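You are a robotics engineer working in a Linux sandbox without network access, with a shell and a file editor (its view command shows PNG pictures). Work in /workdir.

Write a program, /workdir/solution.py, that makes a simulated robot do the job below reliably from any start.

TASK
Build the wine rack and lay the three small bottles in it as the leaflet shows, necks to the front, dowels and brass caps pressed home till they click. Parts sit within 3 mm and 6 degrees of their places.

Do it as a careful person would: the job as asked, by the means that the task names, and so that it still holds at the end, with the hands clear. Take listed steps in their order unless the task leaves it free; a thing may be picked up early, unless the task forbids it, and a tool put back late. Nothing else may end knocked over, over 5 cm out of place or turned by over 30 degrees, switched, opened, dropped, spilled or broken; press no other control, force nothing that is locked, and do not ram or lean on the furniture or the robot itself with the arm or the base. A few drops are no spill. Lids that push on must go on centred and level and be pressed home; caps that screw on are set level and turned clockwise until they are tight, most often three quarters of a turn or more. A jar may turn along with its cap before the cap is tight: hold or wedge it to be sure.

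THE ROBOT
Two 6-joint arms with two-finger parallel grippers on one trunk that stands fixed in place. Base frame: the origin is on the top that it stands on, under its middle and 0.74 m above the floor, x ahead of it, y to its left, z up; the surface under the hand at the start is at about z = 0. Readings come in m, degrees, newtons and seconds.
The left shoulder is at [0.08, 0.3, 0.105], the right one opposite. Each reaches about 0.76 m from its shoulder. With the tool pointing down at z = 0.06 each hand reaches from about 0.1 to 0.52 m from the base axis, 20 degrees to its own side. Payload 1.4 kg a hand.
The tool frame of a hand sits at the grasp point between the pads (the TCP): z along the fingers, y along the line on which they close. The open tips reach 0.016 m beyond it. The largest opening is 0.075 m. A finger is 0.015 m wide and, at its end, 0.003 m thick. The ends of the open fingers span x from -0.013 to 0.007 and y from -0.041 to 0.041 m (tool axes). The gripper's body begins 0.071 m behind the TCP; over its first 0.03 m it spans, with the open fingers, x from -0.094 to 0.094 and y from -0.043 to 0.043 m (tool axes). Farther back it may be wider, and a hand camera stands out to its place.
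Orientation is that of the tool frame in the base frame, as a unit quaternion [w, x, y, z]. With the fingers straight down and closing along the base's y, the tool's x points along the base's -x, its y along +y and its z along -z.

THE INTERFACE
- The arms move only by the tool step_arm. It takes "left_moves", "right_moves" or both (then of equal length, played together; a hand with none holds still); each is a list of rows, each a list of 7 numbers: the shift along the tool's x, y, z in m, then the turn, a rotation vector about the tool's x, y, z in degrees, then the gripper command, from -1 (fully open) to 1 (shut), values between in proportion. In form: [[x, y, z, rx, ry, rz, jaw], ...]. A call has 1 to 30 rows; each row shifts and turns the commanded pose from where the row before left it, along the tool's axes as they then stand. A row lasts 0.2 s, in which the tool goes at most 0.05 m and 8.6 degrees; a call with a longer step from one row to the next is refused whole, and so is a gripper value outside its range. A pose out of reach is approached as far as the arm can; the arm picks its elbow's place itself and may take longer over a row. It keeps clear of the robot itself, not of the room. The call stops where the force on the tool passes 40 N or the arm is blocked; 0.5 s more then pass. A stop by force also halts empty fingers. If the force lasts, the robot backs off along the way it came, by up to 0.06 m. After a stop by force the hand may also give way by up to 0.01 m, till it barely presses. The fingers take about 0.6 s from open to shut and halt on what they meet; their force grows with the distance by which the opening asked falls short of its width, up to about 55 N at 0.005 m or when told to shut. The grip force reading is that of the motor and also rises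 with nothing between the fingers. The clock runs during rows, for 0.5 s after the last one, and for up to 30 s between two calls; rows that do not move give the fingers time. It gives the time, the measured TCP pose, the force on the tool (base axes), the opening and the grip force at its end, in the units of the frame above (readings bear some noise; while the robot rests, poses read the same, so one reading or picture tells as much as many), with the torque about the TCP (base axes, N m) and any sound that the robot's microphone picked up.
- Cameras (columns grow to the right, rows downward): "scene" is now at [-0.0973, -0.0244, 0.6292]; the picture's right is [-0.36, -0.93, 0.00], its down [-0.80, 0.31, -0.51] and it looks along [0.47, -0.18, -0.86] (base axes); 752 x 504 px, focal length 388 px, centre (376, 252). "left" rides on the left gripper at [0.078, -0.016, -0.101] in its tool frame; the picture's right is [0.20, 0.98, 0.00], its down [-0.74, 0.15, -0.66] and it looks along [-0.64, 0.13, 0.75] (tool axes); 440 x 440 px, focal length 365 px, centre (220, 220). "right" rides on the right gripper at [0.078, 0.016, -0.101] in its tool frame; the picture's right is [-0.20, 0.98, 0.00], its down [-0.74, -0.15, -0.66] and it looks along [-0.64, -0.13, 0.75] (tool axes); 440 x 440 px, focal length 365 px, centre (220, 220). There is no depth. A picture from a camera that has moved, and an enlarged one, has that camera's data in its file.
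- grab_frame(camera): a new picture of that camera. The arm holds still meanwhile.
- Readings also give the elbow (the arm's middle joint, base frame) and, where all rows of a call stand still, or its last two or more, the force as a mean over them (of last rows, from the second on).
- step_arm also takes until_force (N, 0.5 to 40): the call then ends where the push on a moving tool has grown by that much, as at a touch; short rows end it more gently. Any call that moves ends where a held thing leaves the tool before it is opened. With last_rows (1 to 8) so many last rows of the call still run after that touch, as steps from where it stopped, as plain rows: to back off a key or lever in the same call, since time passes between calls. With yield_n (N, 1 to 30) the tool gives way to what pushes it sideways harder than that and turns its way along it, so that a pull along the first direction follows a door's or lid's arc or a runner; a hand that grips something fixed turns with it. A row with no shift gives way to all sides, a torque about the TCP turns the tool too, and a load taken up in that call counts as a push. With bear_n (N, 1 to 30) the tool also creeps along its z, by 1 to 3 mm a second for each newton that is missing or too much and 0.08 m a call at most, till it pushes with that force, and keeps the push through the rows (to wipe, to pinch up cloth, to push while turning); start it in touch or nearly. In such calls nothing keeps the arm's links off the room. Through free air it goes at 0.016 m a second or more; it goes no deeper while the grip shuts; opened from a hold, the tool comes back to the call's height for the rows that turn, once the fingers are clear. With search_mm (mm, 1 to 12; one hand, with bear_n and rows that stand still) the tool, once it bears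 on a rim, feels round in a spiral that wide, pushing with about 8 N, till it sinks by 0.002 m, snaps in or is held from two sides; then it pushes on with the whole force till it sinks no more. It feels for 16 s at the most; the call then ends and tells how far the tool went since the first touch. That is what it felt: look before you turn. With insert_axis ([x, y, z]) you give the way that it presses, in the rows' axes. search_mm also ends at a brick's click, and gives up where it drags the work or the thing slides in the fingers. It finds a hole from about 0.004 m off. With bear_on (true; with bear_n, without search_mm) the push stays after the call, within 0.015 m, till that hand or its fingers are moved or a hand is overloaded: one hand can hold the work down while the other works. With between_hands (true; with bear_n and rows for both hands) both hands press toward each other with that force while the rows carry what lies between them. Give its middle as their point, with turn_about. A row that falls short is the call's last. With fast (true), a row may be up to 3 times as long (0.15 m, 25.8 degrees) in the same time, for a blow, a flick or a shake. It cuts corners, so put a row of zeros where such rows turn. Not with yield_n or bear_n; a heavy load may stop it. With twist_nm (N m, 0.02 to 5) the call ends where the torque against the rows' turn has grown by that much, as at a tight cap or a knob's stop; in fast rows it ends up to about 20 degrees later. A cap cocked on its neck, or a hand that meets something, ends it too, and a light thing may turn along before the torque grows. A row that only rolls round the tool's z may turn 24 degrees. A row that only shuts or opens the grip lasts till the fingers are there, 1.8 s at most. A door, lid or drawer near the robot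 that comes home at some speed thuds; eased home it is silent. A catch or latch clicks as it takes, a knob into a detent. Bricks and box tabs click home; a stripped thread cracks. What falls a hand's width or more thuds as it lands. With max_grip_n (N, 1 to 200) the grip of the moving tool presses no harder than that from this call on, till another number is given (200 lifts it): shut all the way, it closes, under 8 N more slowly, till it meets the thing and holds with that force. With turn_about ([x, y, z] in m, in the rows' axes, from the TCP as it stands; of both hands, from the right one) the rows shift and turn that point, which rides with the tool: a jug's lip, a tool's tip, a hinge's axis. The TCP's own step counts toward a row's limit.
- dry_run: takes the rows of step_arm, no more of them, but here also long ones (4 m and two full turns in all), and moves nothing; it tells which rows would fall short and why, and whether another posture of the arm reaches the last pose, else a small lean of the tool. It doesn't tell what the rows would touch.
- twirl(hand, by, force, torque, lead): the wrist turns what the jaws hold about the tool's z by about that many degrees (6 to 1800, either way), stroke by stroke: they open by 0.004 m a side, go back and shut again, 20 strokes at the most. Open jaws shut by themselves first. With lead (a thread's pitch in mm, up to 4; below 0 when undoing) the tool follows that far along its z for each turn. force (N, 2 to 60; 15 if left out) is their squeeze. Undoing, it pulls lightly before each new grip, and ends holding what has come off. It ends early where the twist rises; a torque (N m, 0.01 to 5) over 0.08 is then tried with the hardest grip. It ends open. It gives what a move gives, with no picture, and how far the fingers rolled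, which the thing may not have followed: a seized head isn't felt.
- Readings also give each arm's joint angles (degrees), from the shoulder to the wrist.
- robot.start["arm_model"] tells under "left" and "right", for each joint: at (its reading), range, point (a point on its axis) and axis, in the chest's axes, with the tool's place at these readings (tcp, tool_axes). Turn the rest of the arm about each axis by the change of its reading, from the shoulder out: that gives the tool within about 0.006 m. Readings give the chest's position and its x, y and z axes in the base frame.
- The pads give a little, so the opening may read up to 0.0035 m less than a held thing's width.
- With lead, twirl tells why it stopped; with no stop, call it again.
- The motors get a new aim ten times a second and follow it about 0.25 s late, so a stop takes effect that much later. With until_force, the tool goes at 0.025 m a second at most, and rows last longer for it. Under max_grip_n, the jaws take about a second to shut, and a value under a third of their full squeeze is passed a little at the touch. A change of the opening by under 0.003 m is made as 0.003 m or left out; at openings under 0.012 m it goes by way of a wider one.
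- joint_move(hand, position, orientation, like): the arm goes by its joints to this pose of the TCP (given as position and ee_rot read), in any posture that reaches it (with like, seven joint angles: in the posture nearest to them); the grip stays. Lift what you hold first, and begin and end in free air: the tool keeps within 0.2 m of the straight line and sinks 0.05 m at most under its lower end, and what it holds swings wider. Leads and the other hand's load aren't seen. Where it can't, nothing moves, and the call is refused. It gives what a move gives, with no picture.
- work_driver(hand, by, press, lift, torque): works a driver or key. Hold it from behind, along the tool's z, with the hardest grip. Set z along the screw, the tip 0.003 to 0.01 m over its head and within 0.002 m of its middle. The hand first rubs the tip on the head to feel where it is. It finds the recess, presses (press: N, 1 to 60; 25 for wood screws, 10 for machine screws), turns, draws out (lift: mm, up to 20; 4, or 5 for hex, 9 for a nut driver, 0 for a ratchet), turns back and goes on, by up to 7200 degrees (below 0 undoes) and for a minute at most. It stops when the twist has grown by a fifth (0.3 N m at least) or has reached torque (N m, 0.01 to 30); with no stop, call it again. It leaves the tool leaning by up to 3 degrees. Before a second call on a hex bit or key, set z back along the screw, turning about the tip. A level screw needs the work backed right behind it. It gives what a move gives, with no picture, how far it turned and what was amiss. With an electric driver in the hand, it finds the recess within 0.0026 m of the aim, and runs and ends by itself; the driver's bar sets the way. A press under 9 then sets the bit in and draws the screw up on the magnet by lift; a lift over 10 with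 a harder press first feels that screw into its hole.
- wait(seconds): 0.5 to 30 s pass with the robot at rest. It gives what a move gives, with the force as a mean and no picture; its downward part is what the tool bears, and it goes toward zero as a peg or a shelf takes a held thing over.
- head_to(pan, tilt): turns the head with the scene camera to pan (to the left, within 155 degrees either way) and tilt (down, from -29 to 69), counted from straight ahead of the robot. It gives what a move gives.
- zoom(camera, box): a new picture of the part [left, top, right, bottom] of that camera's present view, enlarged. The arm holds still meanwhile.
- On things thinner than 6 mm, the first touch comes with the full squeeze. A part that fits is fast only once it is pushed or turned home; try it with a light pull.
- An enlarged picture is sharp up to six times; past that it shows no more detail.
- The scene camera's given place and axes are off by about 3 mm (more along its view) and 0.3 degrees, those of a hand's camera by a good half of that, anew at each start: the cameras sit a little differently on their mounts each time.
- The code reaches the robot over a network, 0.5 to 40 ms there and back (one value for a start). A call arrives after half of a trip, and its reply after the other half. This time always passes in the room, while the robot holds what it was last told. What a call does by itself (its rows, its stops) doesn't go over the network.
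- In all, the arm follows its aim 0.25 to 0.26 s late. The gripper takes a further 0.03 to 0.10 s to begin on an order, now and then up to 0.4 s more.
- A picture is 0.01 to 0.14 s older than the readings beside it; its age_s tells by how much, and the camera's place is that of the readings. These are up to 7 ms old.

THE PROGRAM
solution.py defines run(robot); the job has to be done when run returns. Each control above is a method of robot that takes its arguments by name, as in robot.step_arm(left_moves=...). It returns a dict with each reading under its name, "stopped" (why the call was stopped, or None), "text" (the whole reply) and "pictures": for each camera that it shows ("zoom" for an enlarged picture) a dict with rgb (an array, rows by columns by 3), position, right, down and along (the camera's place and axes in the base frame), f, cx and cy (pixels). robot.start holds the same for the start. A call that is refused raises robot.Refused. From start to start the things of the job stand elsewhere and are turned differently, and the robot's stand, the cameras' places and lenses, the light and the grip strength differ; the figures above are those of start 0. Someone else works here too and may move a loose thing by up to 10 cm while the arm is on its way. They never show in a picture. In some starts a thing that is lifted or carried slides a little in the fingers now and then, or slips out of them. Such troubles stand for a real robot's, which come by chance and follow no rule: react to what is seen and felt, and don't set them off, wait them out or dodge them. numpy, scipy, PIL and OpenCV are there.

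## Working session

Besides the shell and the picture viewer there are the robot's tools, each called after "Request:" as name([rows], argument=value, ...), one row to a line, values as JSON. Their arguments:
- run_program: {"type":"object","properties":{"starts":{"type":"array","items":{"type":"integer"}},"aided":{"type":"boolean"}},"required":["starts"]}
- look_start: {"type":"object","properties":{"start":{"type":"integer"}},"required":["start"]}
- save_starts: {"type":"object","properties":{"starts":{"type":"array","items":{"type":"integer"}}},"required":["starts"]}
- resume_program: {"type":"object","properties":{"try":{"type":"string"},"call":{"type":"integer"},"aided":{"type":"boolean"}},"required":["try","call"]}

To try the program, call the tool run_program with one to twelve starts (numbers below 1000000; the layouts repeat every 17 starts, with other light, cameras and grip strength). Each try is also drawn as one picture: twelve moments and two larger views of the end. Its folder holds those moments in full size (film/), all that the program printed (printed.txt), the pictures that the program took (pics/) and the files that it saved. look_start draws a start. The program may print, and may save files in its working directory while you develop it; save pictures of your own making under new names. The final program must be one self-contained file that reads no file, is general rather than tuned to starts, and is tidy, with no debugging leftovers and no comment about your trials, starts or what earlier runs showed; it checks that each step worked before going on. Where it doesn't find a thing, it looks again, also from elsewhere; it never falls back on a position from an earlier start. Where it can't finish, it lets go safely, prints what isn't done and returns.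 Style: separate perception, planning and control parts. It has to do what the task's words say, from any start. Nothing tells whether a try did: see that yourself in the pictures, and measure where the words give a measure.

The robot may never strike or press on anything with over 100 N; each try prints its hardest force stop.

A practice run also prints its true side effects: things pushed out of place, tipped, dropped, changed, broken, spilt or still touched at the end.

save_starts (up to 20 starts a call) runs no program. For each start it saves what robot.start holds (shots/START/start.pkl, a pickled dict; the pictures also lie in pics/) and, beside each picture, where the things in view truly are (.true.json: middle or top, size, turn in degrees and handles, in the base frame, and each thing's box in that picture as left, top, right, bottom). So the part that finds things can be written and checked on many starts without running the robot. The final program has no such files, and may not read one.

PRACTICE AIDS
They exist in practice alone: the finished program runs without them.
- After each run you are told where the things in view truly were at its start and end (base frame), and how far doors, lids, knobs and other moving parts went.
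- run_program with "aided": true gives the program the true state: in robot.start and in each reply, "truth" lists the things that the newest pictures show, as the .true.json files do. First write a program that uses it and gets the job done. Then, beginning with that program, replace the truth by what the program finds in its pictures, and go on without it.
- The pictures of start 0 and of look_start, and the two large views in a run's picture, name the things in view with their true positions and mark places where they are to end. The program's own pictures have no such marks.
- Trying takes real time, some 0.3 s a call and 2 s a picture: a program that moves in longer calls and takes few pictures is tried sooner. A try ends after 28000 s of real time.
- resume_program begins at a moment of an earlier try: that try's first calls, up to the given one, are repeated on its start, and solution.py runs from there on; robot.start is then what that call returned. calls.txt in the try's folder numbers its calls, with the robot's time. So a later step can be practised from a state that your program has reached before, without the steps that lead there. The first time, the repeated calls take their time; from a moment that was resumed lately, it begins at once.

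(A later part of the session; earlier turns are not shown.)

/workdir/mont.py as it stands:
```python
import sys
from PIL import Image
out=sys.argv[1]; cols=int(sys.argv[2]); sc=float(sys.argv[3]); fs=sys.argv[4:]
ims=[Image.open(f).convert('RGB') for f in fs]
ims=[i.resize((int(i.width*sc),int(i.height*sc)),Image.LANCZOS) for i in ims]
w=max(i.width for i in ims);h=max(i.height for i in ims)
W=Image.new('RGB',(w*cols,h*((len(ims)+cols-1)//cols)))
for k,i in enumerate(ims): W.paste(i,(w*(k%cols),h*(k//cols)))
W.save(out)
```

```bash
cd /workdir; python mont.py pics/m1.png 3 1.3 runs/039_start618/v025.jpg runs/039_start618/v028.jpg runs/039_start618/v031.jpg runs/039_start618/v034.jpg runs/039_start618/v065.jpg runs/039_start618/v070.jpg; cat src/40_belief.py
```

```text
# ======================================================================================
# Perception: one Kalman filter over the cameras' mounts, the arms' errors and the parts' places
# ======================================================================================

def spread(shifts, turns):
    """A covariance of a twist from deviations in mm and degrees."""
    return np.diag(np.r_[np.broadcast_to(shifts, 3) * MM, np.broadcast_to(turns, 3) * DEG] ** 2)


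class Belief:
    """A Gaussian over all unknowns, which their owners hold as blocks."""

    def __init__(self):
        self.mean, self.cov = np.zeros(0), np.zeros((0, 0))

    def add(self, cov, mean=0.0):
        block = slice(len(self.mean), len(self.mean) + len(cov))
        self.mean, self.cov = np.r_[self.mean, np.broadcast_to(mean, len(cov))], np.pad(self.cov, (0, len(cov)))
        self.cov[block, block] = cov
        return block

    def reset(self, block, cov):
        self.mean[block] = self.cov[block] = self.cov[:, block] = 0
        self.cov[block, block] = cov

    def loosen(self, block, cov, keep=1.0):
        """Adds uncertainty to a block, of whose old value only the share keep lasts."""
        self.mean[block] *= keep
        self.cov[block] *= keep
        self.cov[:, block] *= keep
        self.cov[block, block] += cov

    def observe(self, gradient, error, noise):
        """Takes in one measured number that is off by this error from what the mean gives."""
        reach = self.cov @ gradient
        gain = reach / (gradient @ reach + noise ** 2)
        self.mean, self.cov = self.mean + gain * error, self.cov - np.outer(gain, reach)


class Frame:
    """A pose that hangs on a parent frame (or the room), uncertain by a twist in its own axes."""

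    def __init__(self, belief, parent, local, cov):
        self.belief, self.parent, self.local = belief, parent, local
        self.block = None if cov is None else belief.add(cov)

    def linear(self, x):
        """The pose for the unknowns x, and its twist in the room for a change of each of them."""
        T, J = self.parent.linear(x) if self.parent else (np.eye(4), np.zeros((6, len(x))))
        T = T @ self.local
        if self.block:
            T = T @ twist(x[self.block])
            J[:, self.block] += adjoint(T)
        return T, J

    @property
    def pose(self):
        return self.linear(self.belief.mean)[0]

    @property
    def offset(self):
        """The pose in the parent's frame."""
        return self.local @ twist(self.belief.mean[self.block]) if self.block else self.local

    def attach(self, parent, T, cov, axes=None):
        """Hangs the frame on a parent at the room pose T; cov is for a twist of the axes (default: level at T)."""
        A = adjoint(inv(T) @ (shift(*T[:3, 3]) if axes is None else axes))
        self.parent, self.local = parent, inv(parent.pose) @ T if parent else T
        self.belief.reset(self.block, A @ cov @ A.T)

    def doubt(self, cov, axes=None):
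        """Adds the uncertainty of a twist of the frame axes (default: level at its own place)."""
        T = self.pose
        A = adjoint(inv(T) @ (shift(*T[:3, 3]) if axes is None else axes))
        self.belief.loosen(self.block, A @ cov @ A.T)

    def reframe(self, T):
        """Calls another room pose the frame's own, for a thing that looks the same there."""
        change, cov = inv(self.pose) @ T, self.belief.cov
        self.local, self.belief.mean[self.block] = self.offset @ change, 0
        cov[self.block] = adjoint(inv(change)) @ cov[self.block]
        cov[:, self.block] = cov[:, self.block] @ adjoint(inv(change)).T


class Part(Frame):
    """A frame with a shape; its state is lost, loose, held, fitted or built in."""

    def __init__(self, belief, kind, shape, parent=None, cov=np.zeros((6, 6))):
        super().__init__(belief, parent, np.eye(4), cov)
        self.kind, self.shape, self.state, self.clicked = kind, shape, "lost", False

    @property
    def middle(self):
        return apply(self.pose, self.shape.middle)

    @property
    def upright(self):
        return self.pose[2, 2] > 0.85

    @property
    def toppled(self):
        return self.kind not in BOTTLES and self.pose[2, 2] < 0.995


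class Linkage:
    """Where an arm's tool truly is: joint offsets, sag, a shifted base and a rest that varies with the posture."""
    REST = spread(0.5, 0.15)

    def __init__(self, belief, hand):
        self.belief, self.hand, self.angles, self.barred = belief, hand, None, []
        self.offsets = belief.add(np.eye(6) * (1.5 * DEG) ** 2)
        self.sag = belief.add(np.diag(np.array([0, 0.04, 0.06, 0.25, 0.4, 0]) * DEG) ** 2,
                              np.array([0, 0.04, 0.07, 0.45, 1.0, 0]) * DEG)
        self.base, self.rest = belief.add(spread(5, 0.7)), belief.add(self.REST)
        self.fingers = [Part(belief, "finger", FINGERS[side], self, cov=None) for side in (1, -1)]

    def linear(self, x, angles=None):
        angles = self.angles if angles is None else angles
        torques, B = weight_torques(self.hand, angles), twist(x[self.base])
        T, points, axes = forward(self.hand, angles + x[self.offsets] + x[self.sag] * torques)
        T = B @ T @ twist(x[self.rest])
        J = np.zeros((6, len(x)))
        J[:, self.offsets] = adjoint(B) @ np.c_[np.cross(points, axes), axes].T
        J[:, self.sag] = J[:, self.offsets] * torques
        J[:, self.base], J[:, self.rest] = adjoint(B), adjoint(T)
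        return T, J

    @property
    def pose(self):
        return self.at(self.angles)

    def at(self, angles):
        return self.linear(self.belief.mean, angles)[0]

    def solve(self, T, rounds=2):
        """The angles at which the tool truly is at T, or None."""
        x = self.belief.mean
        bent = inverse(self.hand, inv(twist(x[self.base])) @ T @ inv(twist(x[self.rest])))
        if bent is None:
            return None
        angles = bent - x[self.offsets]
        for _ in range(rounds):
            angles = bent - x[self.offsets] - x[self.sag] * weight_torques(self.hand, angles)
        return angles

    def update(self, angles, gap):
        if self.angles is not None:
            keep = np.exp(-norm(angles - self.angles) / (40 * DEG))
            self.belief.loosen(self.rest, (1 - keep ** 2) * self.REST, keep)
        self.angles = angles
        for finger, side in zip(self.fingers, (1, -1)):
            finger.local = shift(y=side * gap / 2)

    def body(self, angles):
        """The arm as shapes with their poses."""
        T, points = self.at(angles), forward(self.hand, angles)[1]
        pieces = [(finger.shape, T @ finger.local) for finger in self.fingers] + [(PALM, T), (HAND_CAMERA, T)]
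        joints = [points[0] * (1, 1, 0), *points[1:4], points[5]]
        for a, b in zip(joints, joints[1:]):
            axis = unit(b - a)
            along = pose(rot(unit(np.cross(EZ, axis)), np.arccos(axis[2])), a)
            pieces.append((Shape(cylinders=[(0.036, -0.035, norm(b - a) + 0.035)]), along))
        return pieces


class Match:
    """The outcome of laying parts on a picture: a new mean and covariance, and how well their edges were met."""

    def __init__(self, mean, cov, support, seen):
        self.mean, self.cov, self.support, self.seen = mean, cov, support, seen


STRETCH = 0.7 * MM * 24 * MM


def align(belief, view, camera, parts, covers, slide=()):
    """An iterated Kalman step that lays the parts' edges on the picture's; covers are (shape, room pose, margin).

    Light makes things look a little larger or smaller than they are, so each part may swell and stretch as a whole.
    """
    def relate(x):
        C, Jc = camera.linear(x)
        back = inv(C)
        frames = [part.linear(x) for part in parts]
        return back, [back @ T for T, _ in frames], np.concatenate([adjoint(back) @ (J - Jc) for _, J in frames])

    def outlines(back, poses):
        fixed = [(shape, back @ T, grow) for shape, T, grow in covers]
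        moving = [(part.shape, M, 1.2 * MM if part.kind == "finger" else 0.0) for part, M in zip(parts, poses)]
        return [visible_edges(view, part.shape, M, fixed + moving[:i] + moving[i + 1:])
                for i, (part, M) in enumerate(zip(parts, poses))]

    x, count = belief.mean.copy(), len(parts)
    back, poses, J = relate(x)
    edges = outlines(back, poses)
    blocks = [slice(6 * i, 6 * i + 6) for i in range(count)]
    S, spans = J @ belief.cov @ J.T, np.full(count, 2.5)
    for i, (M, (X, D, _)) in enumerate(zip(poses, edges)):
        if len(X):
            G = edge_gradients(view, apply(M, X), project_edges(view, M, X, D)[1])
            spans[i] += 2.5 * np.sqrt(np.percentile(((G @ S[blocks[i], blocks[i]]) * G).sum(1), 80))
    final = False
    for turn_number in range(12):
        flat = [project_edges(view, M, X, D) for M, (X, D, _) in zip(poses, edges)]
        wide = [i for i in range(count)
                if turn_number == 0 and parts[i] in slide and spans[i] > 12 and len(edges[i][0])]
        if wide:
            uv, normal, W = (np.concatenate([(*flat[i], edges[i][2])[k] for i in wide]) for k in range(3))
            slid = ((best_slide(view, uv, normal, W, min(spans[wide].max(), 110)) - uv) * normal).sum(1)
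            slid = dict(zip(wide, np.split(slid, np.cumsum([len(edges[i][0]) for i in wide])[:-1])))
        spans = np.minimum(spans, 36)
        rows = {}
        for i, (M, (X, _, W), (uv, normal)) in enumerate(zip(poses, edges, flat)):
            if len(X) and (i in wide or not wide):
                P = apply(M, X)
                offset, clear = (slid[i], np.ones(len(X))) if i in wide else match_edges(view, uv, normal, spans[i])
                noise = np.hypot(0.5, 0.12 * MM * view.f / np.median(P[:, 2]))
                G = edge_gradients(view, P, normal)
                shape = parts[i].shape
                growth = np.array([0.7 * noise * np.median(P[:, 2]) / view.f * shape.outward(X),
                                   STRETCH / shape.reach ** 2 * (X - shape.middle)])
                rows[i] = G, offset, W * clear, noise, (G[:, :3] * (growth @ M[:3, :3].T)).sum(-1)
        S, moved, step = J @ belief.cov @ J.T, J @ (x - belief.mean), np.zeros(6 * count)
        for tight in (0.6, 0.4, 0.25, 0.25):
            A, b = np.zeros((6 * count, 6 * count)), np.zeros(6 * count)
            for i, (G, offset, W, noise, swell) in rows.items():
                width = max(tight * spans[i], 1.5 * noise)
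                w = W / (1 + len(W) / 40) / max(noise, 0.1 * spans[i]) ** 2
                if i not in wide:
                    w = w / (1 + ((offset - G @ step[blocks[i]]) / width) ** 2) ** 2
                weighted = G.T * w - (G.T * w) @ swell.T @ np.linalg.solve(np.eye(2) + (swell * w) @ swell.T, swell * w)
                A[blocks[i], blocks[i]], b[blocks[i]] = weighted @ G, weighted @ offset
            gain = np.linalg.inv(np.eye(6 * count) + A @ S)
            pull = gain @ (b + A @ moved)
            step = S @ pull - moved
        reach = belief.cov @ J.T
        x = belief.mean + reach @ pull
        if final:
            break
        final = spans.max() <= 4
        back, poses, J = relate(x)
        if wide or final or turn_number == 2:
            edges = outlines(back, poses)
        spans = np.maximum(np.minimum(spans * 0.65, 20 if wide else 36), 2.5)
    support, seen = dict.fromkeys(parts, 0.0), dict.fromkeys(parts, 0.0)
    for i, (G, offset, W, noise, swell) in rows.items():
        seen[parts[i]] = edges[i][2].sum()
        support[parts[i]] = W @ np.exp(-0.5 * ((offset - G @ step[blocks[i]]) / (2.5 * noise)) ** 2) / seen[parts[i]]
    cov = belief.cov - reach @ gain @ A @ reach.T
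    return Match(x, (cov + cov.T) / 2, support, seen)
```

View /workdir/pics/m1.png

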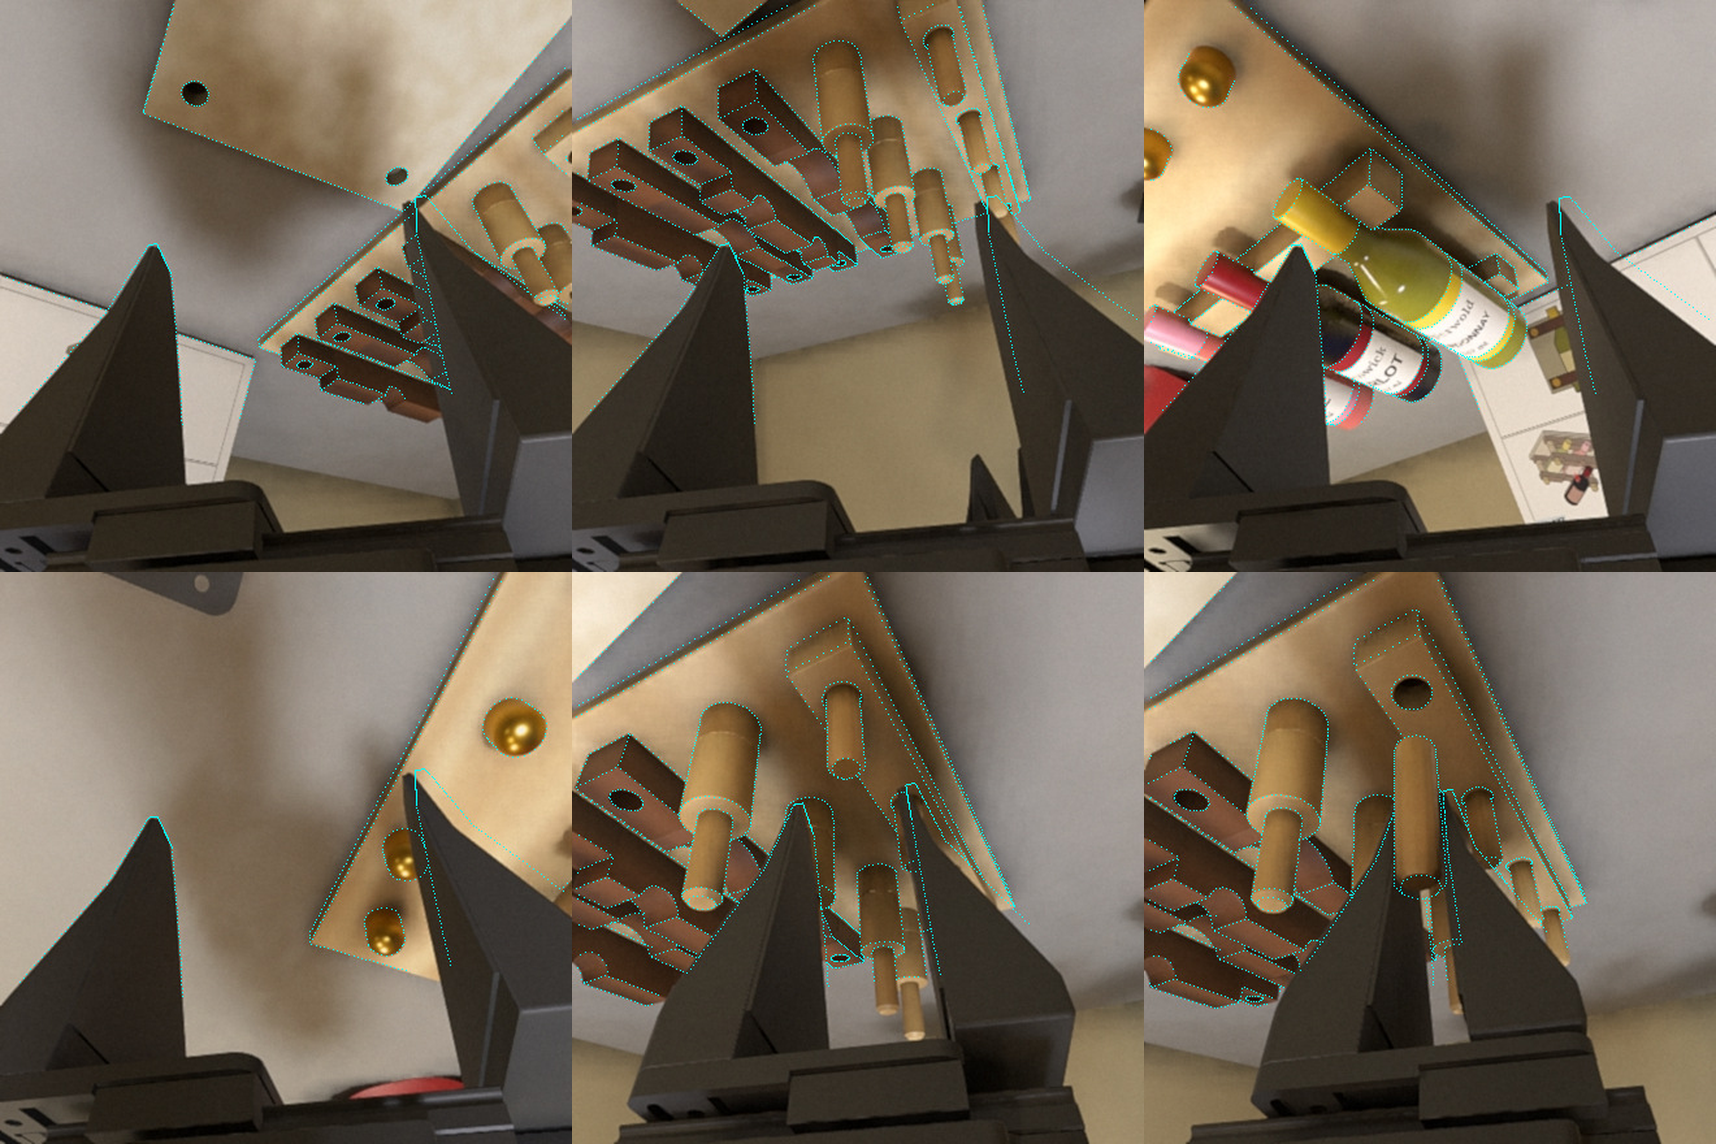

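```bash
cd /workdir; cat src/55_bench.py; cat src/30_pictures.py
```

```text
# ======================================================================================
# Perception: what is known of the bench
# ======================================================================================

SEEN, GONE = 0.38, 0.22
SEARCH_ORDER = [(BOARDS, 0.4), (["plinth"], 0.5), (["leaflet"], 0.45), (BOTTLES, 0.45), (RAILS, 0.6),
                (["cap"], 0.55), (["post"], 0.55), (["dowel"], 0.48)]


def bridge(along, heights):
    """The heights at -1 and 1 of the line that lies on these points like a stick with its middle at 0."""
    a, b = along < -0.05, along > 0.05
    slopes = (heights[b] - heights[a, None]) / (along[b] - along[a, None])
    middles = heights[b] - slopes * along[b]
    best = middles.argmax()
    return middles.flat[best] + slopes.flat[best] * np.array([-1, 1])


class Bench:
    """The kit's parts, the arms and the cameras, kept up to date from pictures."""

    def __init__(self):
        self.belief = Belief()
        self.linkages = {hand: Linkage(self.belief, hand) for hand in SIDE}
        self.cameras = {hand: Frame(self.belief, self.linkages[hand], np.eye(4), spread([1.2, 1.2, 2], 0.15))
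                        for hand in SIDE}
        self.cameras["scene"] = Frame(self.belief, None, np.eye(4), spread([3, 3, 5], 0.3))
        self.parts = [Part(self.belief, kind, SHAPES[kind]) for kind in KIT]
        self.plinth, self.steps = self.parts[KIT.index("plinth")], leaflet()
        self.front, self.refuted, self.stale = rot(EZ, -135 * DEG) @ EX, [], True

    def known(self, *kinds):
        return [part for part in self.parts if part.state != "lost" and (not kinds or part.kind in kinds)]

    def lost(self, *kinds):
        return [part for part in self.parts if part.state == "lost" and (not kinds or part.kind in kinds)]

    def free_places(self):
        """The empty places of the first step that has any."""
        return next((free for step in self.steps if (free := [place for place in step if not place.part])), [])

    def fill(self, place, part):
        """Notes a part as being in its place, whereby those of the steps before are built in."""
        place.part, part.state = part, "fitted"
        for step in takewhile(lambda step: place not in step, self.steps):
            for earlier in step:
                earlier.part.state = "built in"

    def leave(self, place, T):
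        """Notes that a hand has left a part in its place at about T, as far as holes and pegs allow."""
        home, up = self.plinth.pose @ place.local, place.error(inv(self.plinth.pose) @ T)[1]
        if place.kind not in BOTTLES:
            T = pose(T[:3, :3], (*home[:2, 3], T[2, 3]))
        place.part.attach(self.plinth, above(T, -up * (place.part.clicked or up < 0)), spread(1, 1.5))

    def vacate(self, part):
        part.state, part.clicked = "loose", False
        for place in chain(*self.steps):
            if place.part is part:
                place.part, place.mends = None, 0
                self.bare(place)

    def bare(self, place):
        """Notes that the pegs of an empty place may have been pushed askew, and can be set right again."""
        for peg in place.pegs:
            if peg.part:
                peg.part.state, peg.mends = "fitted", 0
                peg.part.doubt(spread(0.2, 2.5))

    def lose(self, part):
        self.vacate(part)
        part.attach(None, part.pose, np.zeros((6, 6)))
        part.state = "lost"
        if part is self.plinth:
            self.front = part.pose[:3, 0]

    def find(self, part):
        """Notes a lost part as found; the plinth looks the same from behind, so it keeps the front that it had."""
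        part.state = "loose"
        if part is self.plinth and self.front @ part.pose[:3, 0] < 0:
            part.reframe(part.pose @ turn(EZ, np.pi))

    def refute(self, part):
        """Notes that a close look did not find a part where it was thought to be."""
        self.stale = True
        if part.state == "loose" and part.kind not in ["plinth", *FIXTURES]:
            self.refuted.append((part.kind, part.middle, 1.0))
            self.lose(part)

    def mistrust(self, part):
        """How often, of late, a part like this one was not found at its spot."""
        return sum(weight for kind, spot, weight in self.refuted
                   if kind == part.kind and norm(spot - part.middle) < 12 * MM)

    def touch(self, part, point, support, height):
        """Takes in that a point of one part rests on another at this height in its frame."""
        (A, JA), (B, JB) = part.linear(self.belief.mean), support.linear(self.belief.mean)
        spot = apply(A, point)
        self.belief.observe(np.r_[EZ, np.cross(spot, EZ)] @ (JA - JB), height - apply(inv(B), spot)[2], 0.5 * MM)

    def ground(self, X, without=None):
        """The height of what lies under these places."""
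        height = np.zeros(len(X))
        for part in self.known(*SUPPORTS):
            near = norm(X[:, :2] - part.middle[:2]) < part.shape.reach
            if part is not without and part.state != "held" and near.any():
                height[near] = np.maximum(height[near], part.shape.top(part.pose, X[near]))
        return height

    def set_down(self, part, T, eye=None, shifts=3.0, yaw=3.0):
        """Lets a part come to rest near T: it sinks or rises on the rays from the eye, or else straight."""
        def raised(point, height):
            return point + height * (EZ if eye is None else (eye - point) / (eye[2] - point[2]))

        shape, bar = part.shape, part.kind in RAILS
        if bar:
            T = rolled(shape, T, -wrap(roll_of(T), np.pi / 2))
        for _ in range(2):
            ground = self.ground(apply(T, shape.core), part) * (part.kind not in ["plinth", *FIXTURES])
            sunk = ground - apply(T, shape.skin)[:, 2]
            if bar:
                ends = apply(T, [(-110 * MM, 0, 0), (110 * MM, 0, 0)])
                a, b = map(raised, ends, bridge(shape.skin[:, 0] / (110 * MM), sunk))
                T = pose(rot(np.cross(T[:3, 0], unit(b - a)), 1.0) @ T[:3, :3], (a + b) / 2)
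            else:
                T = pose(T[:3, :3], raised(T[:3, 3], np.percentile(sunk, 99)))
        upright = T[2, 2] > 0.995
        sure = np.ptp(ground) < 0.3 * MM and (upright or bar) or part.kind == "cap" and upright
        lying = isinstance(shape, Turned) and T[2, 2] < 0.85
        flat = lying and np.ptp(ground) < 0.3 * MM and abs(T[2, 2]) < 0.05
        if sure:
            tilt, rise = 0.05, 0.15
        elif flat or part.kind in BOTTLES:
            tilt, rise = 1.5, 0.7
        else:
            tilt, rise = (8, 3) if lying else (2.5, 2.5)
        cov = spread([shifts, shifts, rise], [tilt * (3 if bar else 1), tilt, 2.5 * yaw if lying else yaw])
        part.attach(None, T, cov, level(*apply(T, shape.middle), bearing(T[:, 0])))

    def covers(self, camera, without=()):
        """What may hide things from a camera, as shapes, poses and margins."""
        pieces = [(part.shape, part.pose, 0.0) for part in self.known() if part not in without]
        for hand, linkage in self.linkages.items():
            if hand == camera:
                pieces += [(PALM, linkage.pose, 3 * MM)]
                pieces += [(finger.shape, finger.pose, 1.2 * MM) for finger in linkage.fingers if finger not in without]
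            else:
                pieces += [(shape, T, 8 * MM) for shape, T in linkage.body(linkage.angles)]
        return pieces

    def match(self, view, camera, parts, slide=(), without=()):
        return align(self.belief, view, self.cameras[camera], parts, self.covers(camera, [*parts, *without]), slide)

    def accept(self, match):
        self.belief.mean, self.belief.cov = match.mean, match.cov

    def around(self, view, camera, part):
        return view.crop(view.pixels(apply(inv(self.cameras[camera].pose) @ part.pose, part.shape.skin)), 45)

    def shown(self, view, camera, part):
        """The share of a part's outline that the picture would show."""
        back = inv(self.cameras[camera].pose)
        covers = [(shape, back @ T, grow) for shape, T, grow in self.covers(camera, [part])]
        M = back @ part.pose
        P = apply(M, part.shape.outline(inv(M)[:3, 3], part.shape.reach / 8)[0])
        return np.mean(view.inside(view.pixels(P)) & (P[:, 2] > 0.02) & uncovered(P, covers))

    def look(self, view, camera, slide=None):
        """Takes in a picture; tells for each part that it shows well enough how well its edges were met.

        The parts in slide (by default all that are not held) may lie far off, all by the same amount.
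        """
        slide = [part for part in self.parts if part.state != "held"] if slide is None else slide
        back, parts = inv(self.cameras[camera].pose), []
        for part in self.known():
            P = apply(back @ part.pose, part.shape.skin)
            if (view.inside(view.pixels(P)) & (P[:, 2] > 0.02)).sum() > 3:
                parts.append(part)
                part.doubt(spread([0.12, 0.12, 0.03], 0.03))
        if camera in SIDE:
            parts += self.linkages[camera].fingers
            self.belief.loosen(self.linkages[camera].rest, spread(0.12, 0.04))
        support, astray = {}, []
        for last in (False, False, True):
            if parts:
                match = self.match(view, camera, parts, slide, astray)
                support.update({part: match.support[part] for part in parts if match.seen[part] > 10})
                self.stale |= any(match.support[part] < GONE and match.seen[part] > 25 and part.state == "loose"
                                  for part in parts)
                poor = [part for part in parts if support.get(part, 1) < SEEN and part.kind != "finger"]
                if not poor or last:
                    self.accept(match)
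                    break
                astray += poor
                parts = [part for part in parts if part not in astray]
        return support

    def refit(self, view, camera, part):
        """Takes a part as having moved, by as little as will do, if the picture shows so; gives its support."""
        def skin(match):
            return apply(inv(self.cameras[camera].linear(match.mean)[0]) @ part.linear(match.mean)[0], part.shape.skin)

        if part.parent is None:
            axes, guesses = shift(*part.middle), [(0, spread([s, s, 0.05], [0.02, 0.02, s])) for s in (2, 8)]
        elif part.parent is self.plinth:
            axes, guesses = shift(*part.middle), [(0, spread(1.5, 3))]
        else:
            slides = [(0, 1.3), (0, 5), (0, 13)] + [(10 * DEG, 2.5), (-10 * DEG, 2.5)] * (part.kind in RAILS)
            axes, guesses = part.parent.pose, [(swing, spread([s, 0.1, s], [0.2, 2 * s, 0.2])) for swing, s in slides]
        mean, cov = self.belief.mean.copy(), self.belief.cov.copy()
        near = norm(apply(inv(axes) @ part.pose, part.shape.skin)) < 50 * MM
        stayed = self.match(view, camera, [part], [part])
        moved = None
        for swing, doubt in guesses:
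            self.belief.mean, self.belief.cov = mean.copy(), cov.copy()
            self.belief.mean[part.block] += swing * adjoint(inv(part.pose) @ axes)[:, 4]
            part.doubt(doubt, axes)
            trial = self.match(view, camera, [part], [part])
            moved = trial if not moved or trial.support[part] > moved.support[part] + 0.04 else moved
            if moved.support[part] > max(0.6, stayed.support[part] - 0.05):
                break
        way = norm(np.cross(skin(moved) - skin(stayed), unit(skin(stayed))))[near].max(initial=0)
        least_gain = -0.05 if way > 1.3 * MM and moved.support[part] > 0.65 else 0.12
        if moved.support[part] > max(0.5, stayed.support[part] + least_gain):
            self.accept(moved)
            return moved.support[part]
        self.belief.mean, self.belief.cov = mean, cov
        return stayed.support[part]

    def recast(self, view, camera, part):
        """Swings an end of a lying part aside if it fits better so, since grain and shadow give false edges."""
        def fit(T):
            part.attach(None, T, spread(3, 4), shift(*apply(T, part.shape.middle)))
            return self.match(close, camera, [part])

        start, close, shape = part.pose, self.around(view, camera, part), part.shape
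        ends = apply(start, [shape.low, shape.high])
        swung = [about(end, way * MM / shape.reach) @ start for end in ends for way in (4, -4)]
        self.accept(fit(max([start, *swung], key=lambda T: fit(T).support[part] + 0.05 * (T is start))))

    def overlaps(self, part):
        skin = apply(part.pose, 0.7 * part.shape.skin + 0.3 * part.shape.middle)
        others = [other for other in self.known()
                  if other is not part and ((other.kind in BOARDS) == (part.kind in BOARDS) or not part.upright)]
        return any(np.mean(other.shape.distance(apply(inv(other.pose), skin)) < -1.5 * MM) > 0.08 for other in others)

    def put(self, view, camera, part, T, board=None):
        """Supposes a lost part at T, free or in a board's seat; tells whether it could be seen there."""
        if board:
            part.attach(board, T, spread([1, 1, 3], 2) if board is self.plinth else spread([1, 1, 0.4], 1))
        else:
            self.set_down(part, T, self.cameras[camera].pose[:3, 3])
        return self.shown(view, camera, part) > 0.25 and not self.overlaps(part)

    def test(self, search, view, camera, part, T, board=None):
        """How well a lost part fits the picture near T, and the match."""
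        for _ in range(2):
            if not self.put(view, camera, part, T, board):
                return 0.0, None
            close = self.around(view, camera, part)
            match = self.match(close, camera, [part])
            T = part.linear(match.mean)[0]
            if board or match.support[part] < 0.35:
                break
        if part.shape.reach > 50 * MM or board:
            return match.support[part], match
        seen = self.cameras[camera].pose @ inv(self.cameras[camera].linear(match.mean)[0]) @ T
        return (search.merit(close, part.shape, seen, self.covers(camera, [part])) + match.support[part]) / 2, match

    def trials(self, search, view, camera, kind):
        """Poses that are worth testing for a lost part, each with the board whose seat it is."""
        part, (board_kind, seats) = self.lost(kind)[0], SLOTS.get(kind, ("", []))
        seats = [(board.pose @ T, board) for board in self.known(board_kind) for T in seats]
        seats += [(above(plinth.pose @ place.local, height), plinth) for plinth in self.known("plinth")
                  for place in self.free_places() if place.kind == kind for height in (0, 8 * MM)]
        found = [seat for seat in seats if search.tint(kind, seat[0]) > 0.5]
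        for group in stances(kind):
            free = ((T, None) for T in islice(search.propose(kind, group), 30) if self.put(view, camera, part, T))
            found += islice(free, len(self.lost(kind)) + 3)
        return found

    def search(self, view, camera, leniency=1.0):
        """Looks for the lost parts all over a picture, the large ones first."""
        def merit(kind, T, board):
            part = self.lost(kind)[0]
            fit, match = self.test(search, view, camera, part, T, board)
            return fit - 0.15 * self.mistrust(part), match

        def explain():
            search.back = inv(self.cameras[camera].pose)
            for part in filterfalse(explained.__contains__, self.known()):
                explained.append(part)
                search.explain(part.shape, part.pose, self.covers(camera, [part]))
                if part.kind in ["leaflet", *BOTTLES]:
                    search.block(part.shape, part.pose)

        if not self.lost():
            return
        search, explained = Search(view, self.cameras[camera].pose, self.ground, leniency), []
        explain()
        for kinds, least in SEARCH_ORDER:
            trials = [(kind, *trial) for kind in kinds if self.lost(kind)
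                      for trial in self.trials(search, view, camera, kind)]
            merits = [merit(kind, T, board)[0] + 0.1 * bool(board) + 0.05 * T[2, 2] for kind, T, board in trials]
            for index in np.argsort(merits)[::-1]:
                kind = trials[index][0]
                if merits[index] > 0.7 * least and self.lost(kind):
                    fit, match = merit(*trials[index])
                    if fit > least:
                        self.accept(match)
                        self.find(self.lost(kind)[0])
                        explain()

    def review(self, view, camera, insist):
        """Drops the parts that a picture does not show where they were, and searches it for all that are lost."""
        for _ in range(2):
            self.plinth.doubt(spread([3, 3, 0], [0, 0, 1.5]))
            support = self.look(view, camera)
            adrift = self.plinth.state == "lost" or support.get(self.plinth, 1) < SEEN
            for part in self.known():
                least = {"loose": SEEN, "fitted": GONE}.get(part.state, 0)
                absurd = part.state == "loose" and not part.upright and self.overlaps(part)
                if (absurd or support.get(part, 1) < least) and not (adrift and part.parent is self.plinth):
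                    self.lose(part)
            self.search(view, camera)
            if insist or any(part.shape.reach > 50 * MM for part in self.lost()):
                self.search(view, camera, 1.6)
            if not adrift or all(part.parent is not self.plinth for part in self.parts):
                break
        self.refuted, self.stale = [(kind, spot, 0.8 * weight) for kind, spot, weight in self.refuted], False


# ======================================================================================
# Perception: edges in pictures
# ======================================================================================

class View:
    """A picture with its camera; T takes camera coordinates (right, down, along) to the base frame as reported."""

    def __init__(self, rgb, f, c, T):
        self.rgb, self.f, self.c, self.T = rgb, f, c, T
        self.size, self.cache = np.array(rgb.shape[1::-1]), {}

    @classmethod
    def of(cls, picture):
        u, _, vt = np.linalg.svd(np.c_[picture["right"], picture["down"], picture["along"]])
        centre = np.array([picture["cx"], picture["cy"]], float) - 0.5
        return cls(np.asarray(picture["rgb"]), float(picture["f"]), centre, pose(u @ vt, picture["position"]))

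    @cached_property
    def tone(self):
        return np.log(self.rgb.astype(np.float32) + 14)

    def crop(self, uv, margin):
        """The part of the picture round these pixels."""
        low = np.clip(uv.min(0) - margin, 0, self.size - 16).astype(int)
        high = np.clip(uv.max(0) + margin, low + 16, self.size).astype(int)
        return View(self.rgb[low[1]:high[1], low[0]:high[0]], self.f, self.c - low, self.T)

    def scaled(self, f):
        k = f / self.f
        rgb = cv2.resize(self.rgb, None, fx=k, fy=k, interpolation=cv2.INTER_AREA if k < 1 else cv2.INTER_CUBIC)
        return View(rgb, f, (self.c + 0.5) * k - 0.5, self.T)

    def paste(self, tile):
        """Lays in a sharper picture of a part, evened out to this one's exposure."""
        k = self.f / tile.f
        warp, size = np.c_[k * np.eye(2), self.c - k * tile.c], tuple(self.size)
        under = cv2.warpAffine(self.rgb, warp, tuple(tile.size), flags=cv2.WARP_INVERSE_MAP,
                               borderMode=cv2.BORDER_REPLICATE)
        under, over = (cv2.blur(rgb.astype(np.float32) + 14, (121, 121)) for rgb in (under, tile.rgb))
        even = np.clip((tile.rgb + np.float32(14)) * under / over - 14, 0, 255).astype(np.uint8)
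        cv2.warpAffine(even, warp, size, self.rgb, cv2.INTER_LINEAR, cv2.BORDER_TRANSPARENT)

    def pixels(self, P):
        """Pixels of points given in camera coordinates."""
        return self.c + self.f * P[..., :2] / np.maximum(P[..., 2:], 1e-3)

    def inside(self, uv):
        return ((uv >= 3) & (uv <= self.size - 4)).all(-1)

    def slopes(self, blur):
        """The colour gradients, scaled so that a step of height 1 gives 1."""
        if blur not in self.cache:
            smooth = cv2.GaussianBlur(self.tone, (0, 0), blur)
            gain = np.sqrt(2 * np.pi * (blur ** 2 + 0.6)) / 8
            self.cache[blur] = [cv2.Sobel(smooth, cv2.CV_32F, a, 1 - a, scale=gain) for a in (1, 0)]
        return self.cache[blur]

    def edge_maps(self, blur):
        """How clearly an edge passes each pixel, for eight directions of its normal."""
        gx, gy = self.slopes(blur)
        mx, my = gx.mean(-1), gy.mean(-1)
        cx, cy = gx - mx[..., None], gy - my[..., None]
        xx, xy, yy = mx * mx + 3 * (cx * cx).sum(-1), mx * my + 3 * (cx * cy).sum(-1), my * my + 3 * (cy * cy).sum(-1)
        maps = []
        for a in np.arange(8) * np.pi / 8:
            c, s = float(np.cos(a)), float(np.sin(a))
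            across = np.maximum(xx * c * c + 2 * xy * c * s + yy * s * s, 0)
            step = np.maximum(np.sqrt(across) - np.sqrt(np.maximum(xx + yy - across, 0)), 0) ** 2
            maps.append(step / (step + 0.1 ** 2))
        return np.array(maps, np.float32)


def direction_bins(normal):
    return np.round(np.arctan2(normal[..., 1], normal[..., 0]) * 8 / np.pi).astype(int) % 8


def sample(image, uv):
    flat = np.ascontiguousarray(uv, np.float32).reshape(-1, 2)
    count = len(flat)
    flat = np.vstack([flat, np.zeros((1024 - count % 1024, 2), np.float32)]).reshape(-1, 1024, 2)
    out = cv2.remap(image, flat, None, cv2.INTER_LINEAR, borderMode=cv2.BORDER_REPLICATE)
    return out.reshape(-1, *image.shape[2:])[:count].reshape(*np.shape(uv)[:-1], *image.shape[2:])


def contrast(view, uv, normal, blur):
    """The height of the colour step across edges with these normals, less what runs the other way."""
    gx, gy = (sample(g, uv) for g in view.slopes(blur))
    nx, ny = normal[..., :1], normal[..., 1:]

    def size(g):
        mean = g.mean(-1)
        return np.sqrt(mean ** 2 + 3 * ((g - mean[..., None]) ** 2).sum(-1))
    return np.maximum(size(gx * nx + gy * ny) - size(gy * nx - gx * ny), 0)


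def uncovered(P, covers):
    """Which points (camera frame) none of the covers (shape, pose in the camera frame, margin) hides."""
    free = np.ones(len(P), bool)
    sight = unit(P)
    for shape, M, grow in covers:
        middle = apply(M, shape.middle)
        near = free & (middle @ middle - np.maximum(sight @ middle, 0) ** 2 < (shape.reach + 2 * abs(grow)) ** 2)
        if near.any():
            back = inv(M)
            free[near] = ~shape.hides(back[:3, 3], apply(back, P[near]), grow)
    return free


def visible_edges(view, shape, M, covers=(), spacing=5.0):
    """Edge points and tangents (own frame) of a shape at M (camera frame) that the picture shows, with weights."""
    eye = inv(M)[:3, 3]
    reach = norm(eye - np.clip(eye, shape.low, shape.high))
    X, D, W = shape.outline(eye, max(spacing * reach / view.f, shape.reach / 75))
    P = apply(M, X)
    keep = view.inside(view.pixels(P)) & (P[:, 2] > 0.02)
    keep[keep] = uncovered(P[keep], covers)
    X, D = X[keep], D[keep]
    return X, D, W[keep] * np.clip(1.5 * norm(np.cross(D, unit(X - eye))), 0.1, 1)


def project_edges(view, M, X, D):
    """Pixels and picture normals of edge points."""
    P = apply(M, X)
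    uv = view.pixels(P)
    along = unit(view.pixels(P + 1e-4 * D @ M[:3, :3].T) - uv)
    return uv, np.c_[-along[:, 1], along[:, 0]]


def edge_gradients(view, P, normal):
    """How far edge points (camera frame) move along their normals for each part of a twist of that frame."""
    g = np.c_[normal, -(normal * P[:, :2]).sum(1) / P[:, 2]] * (view.f / P[:, 2:])
    return np.c_[g, np.cross(P, g)]


def match_edges(view, uv, normal, span):
    """For each edge point, the offset along its normal to the likeliest edge within span pixels, and its clearness."""
    blur = 1.0 if span < 7 else 1.6 if span < 16 else 3.0
    offsets = np.linspace(-span, span, 2 * int(min(span * 1.5, 18)) + 1)
    along = np.c_[normal[:, 1], -normal[:, 0]]
    spots = uv[:, None] + offsets[None, :, None] * normal[:, None]
    c = sum(contrast(view, spots + k * blur * along[:, None], normal[:, None], blur) for k in (-1, 1)) / 2
    peak = (c[:, 1:-1] >= c[:, :-2]) & (c[:, 1:-1] > c[:, 2:])
    merit = peak * c[:, 1:-1] / (c[:, 1:-1] + 0.2) * np.exp(-0.8 * (offsets[1:-1] / span) ** 2)
    rows, best = np.arange(len(uv)), merit.argmax(1) + 1
    a, b, d = c[rows, best - 1], c[rows, best], c[rows, best + 1]
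    fine = np.clip(0.5 * (a - d) / np.minimum(a - 2 * b + d, -1e-9), -0.5, 0.5)
    return offsets[best] + fine * (offsets[1] - offsets[0]), peak[rows, best - 1] * b ** 2 / (b ** 2 + 0.08 ** 2)


def best_slide(view, uv, normal, weight, span):
    """The pixels of all edge points after the shift and roll, within span pixels, that lays them best on edges."""
    cell = max(1, int(span / 24))
    pad = int(span / cell) + 1
    maps = np.array([cv2.resize(m, None, fx=1 / cell, fy=1 / cell, interpolation=cv2.INTER_AREA)
                     for m in view.edge_maps(1.6 if cell == 1 else 3.0)])
    maps = np.pad(maps - maps.mean(), ((0, 0), (2 * pad, 2 * pad), (2 * pad, 2 * pad)))
    offsets = np.arange(-pad, pad + 1) * cell
    prior = np.exp(-0.4 * (offsets[:, None] ** 2 + offsets ** 2) / span ** 2)
    best, centre = (-np.inf, uv), uv.mean(0)
    for roll in np.array([0, -2, 2, -4, 4][:1 + 2 * min(int(span / 20), 2)]) * DEG:
        turned = centre + (uv - centre) @ rot(EZ, roll)[:2, :2].T
        spots = np.round((turned + 0.5) / cell - 0.5).astype(int) + pad
        spots = np.clip(spots, 0, np.array(maps.shape[:0:-1]) - 2 * pad - 1)
        score = prior * sum(w * maps[k, v:v + 2 * pad + 1, u:u + 2 * pad + 1]
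                            for (u, v), k, w in zip(spots, direction_bins(normal), weight))
        if score.max() > best[0]:
            best = score.max(), turned + offsets[np.array(np.unravel_index(score.argmax(), score.shape))[::-1]]
    return best[1]
```

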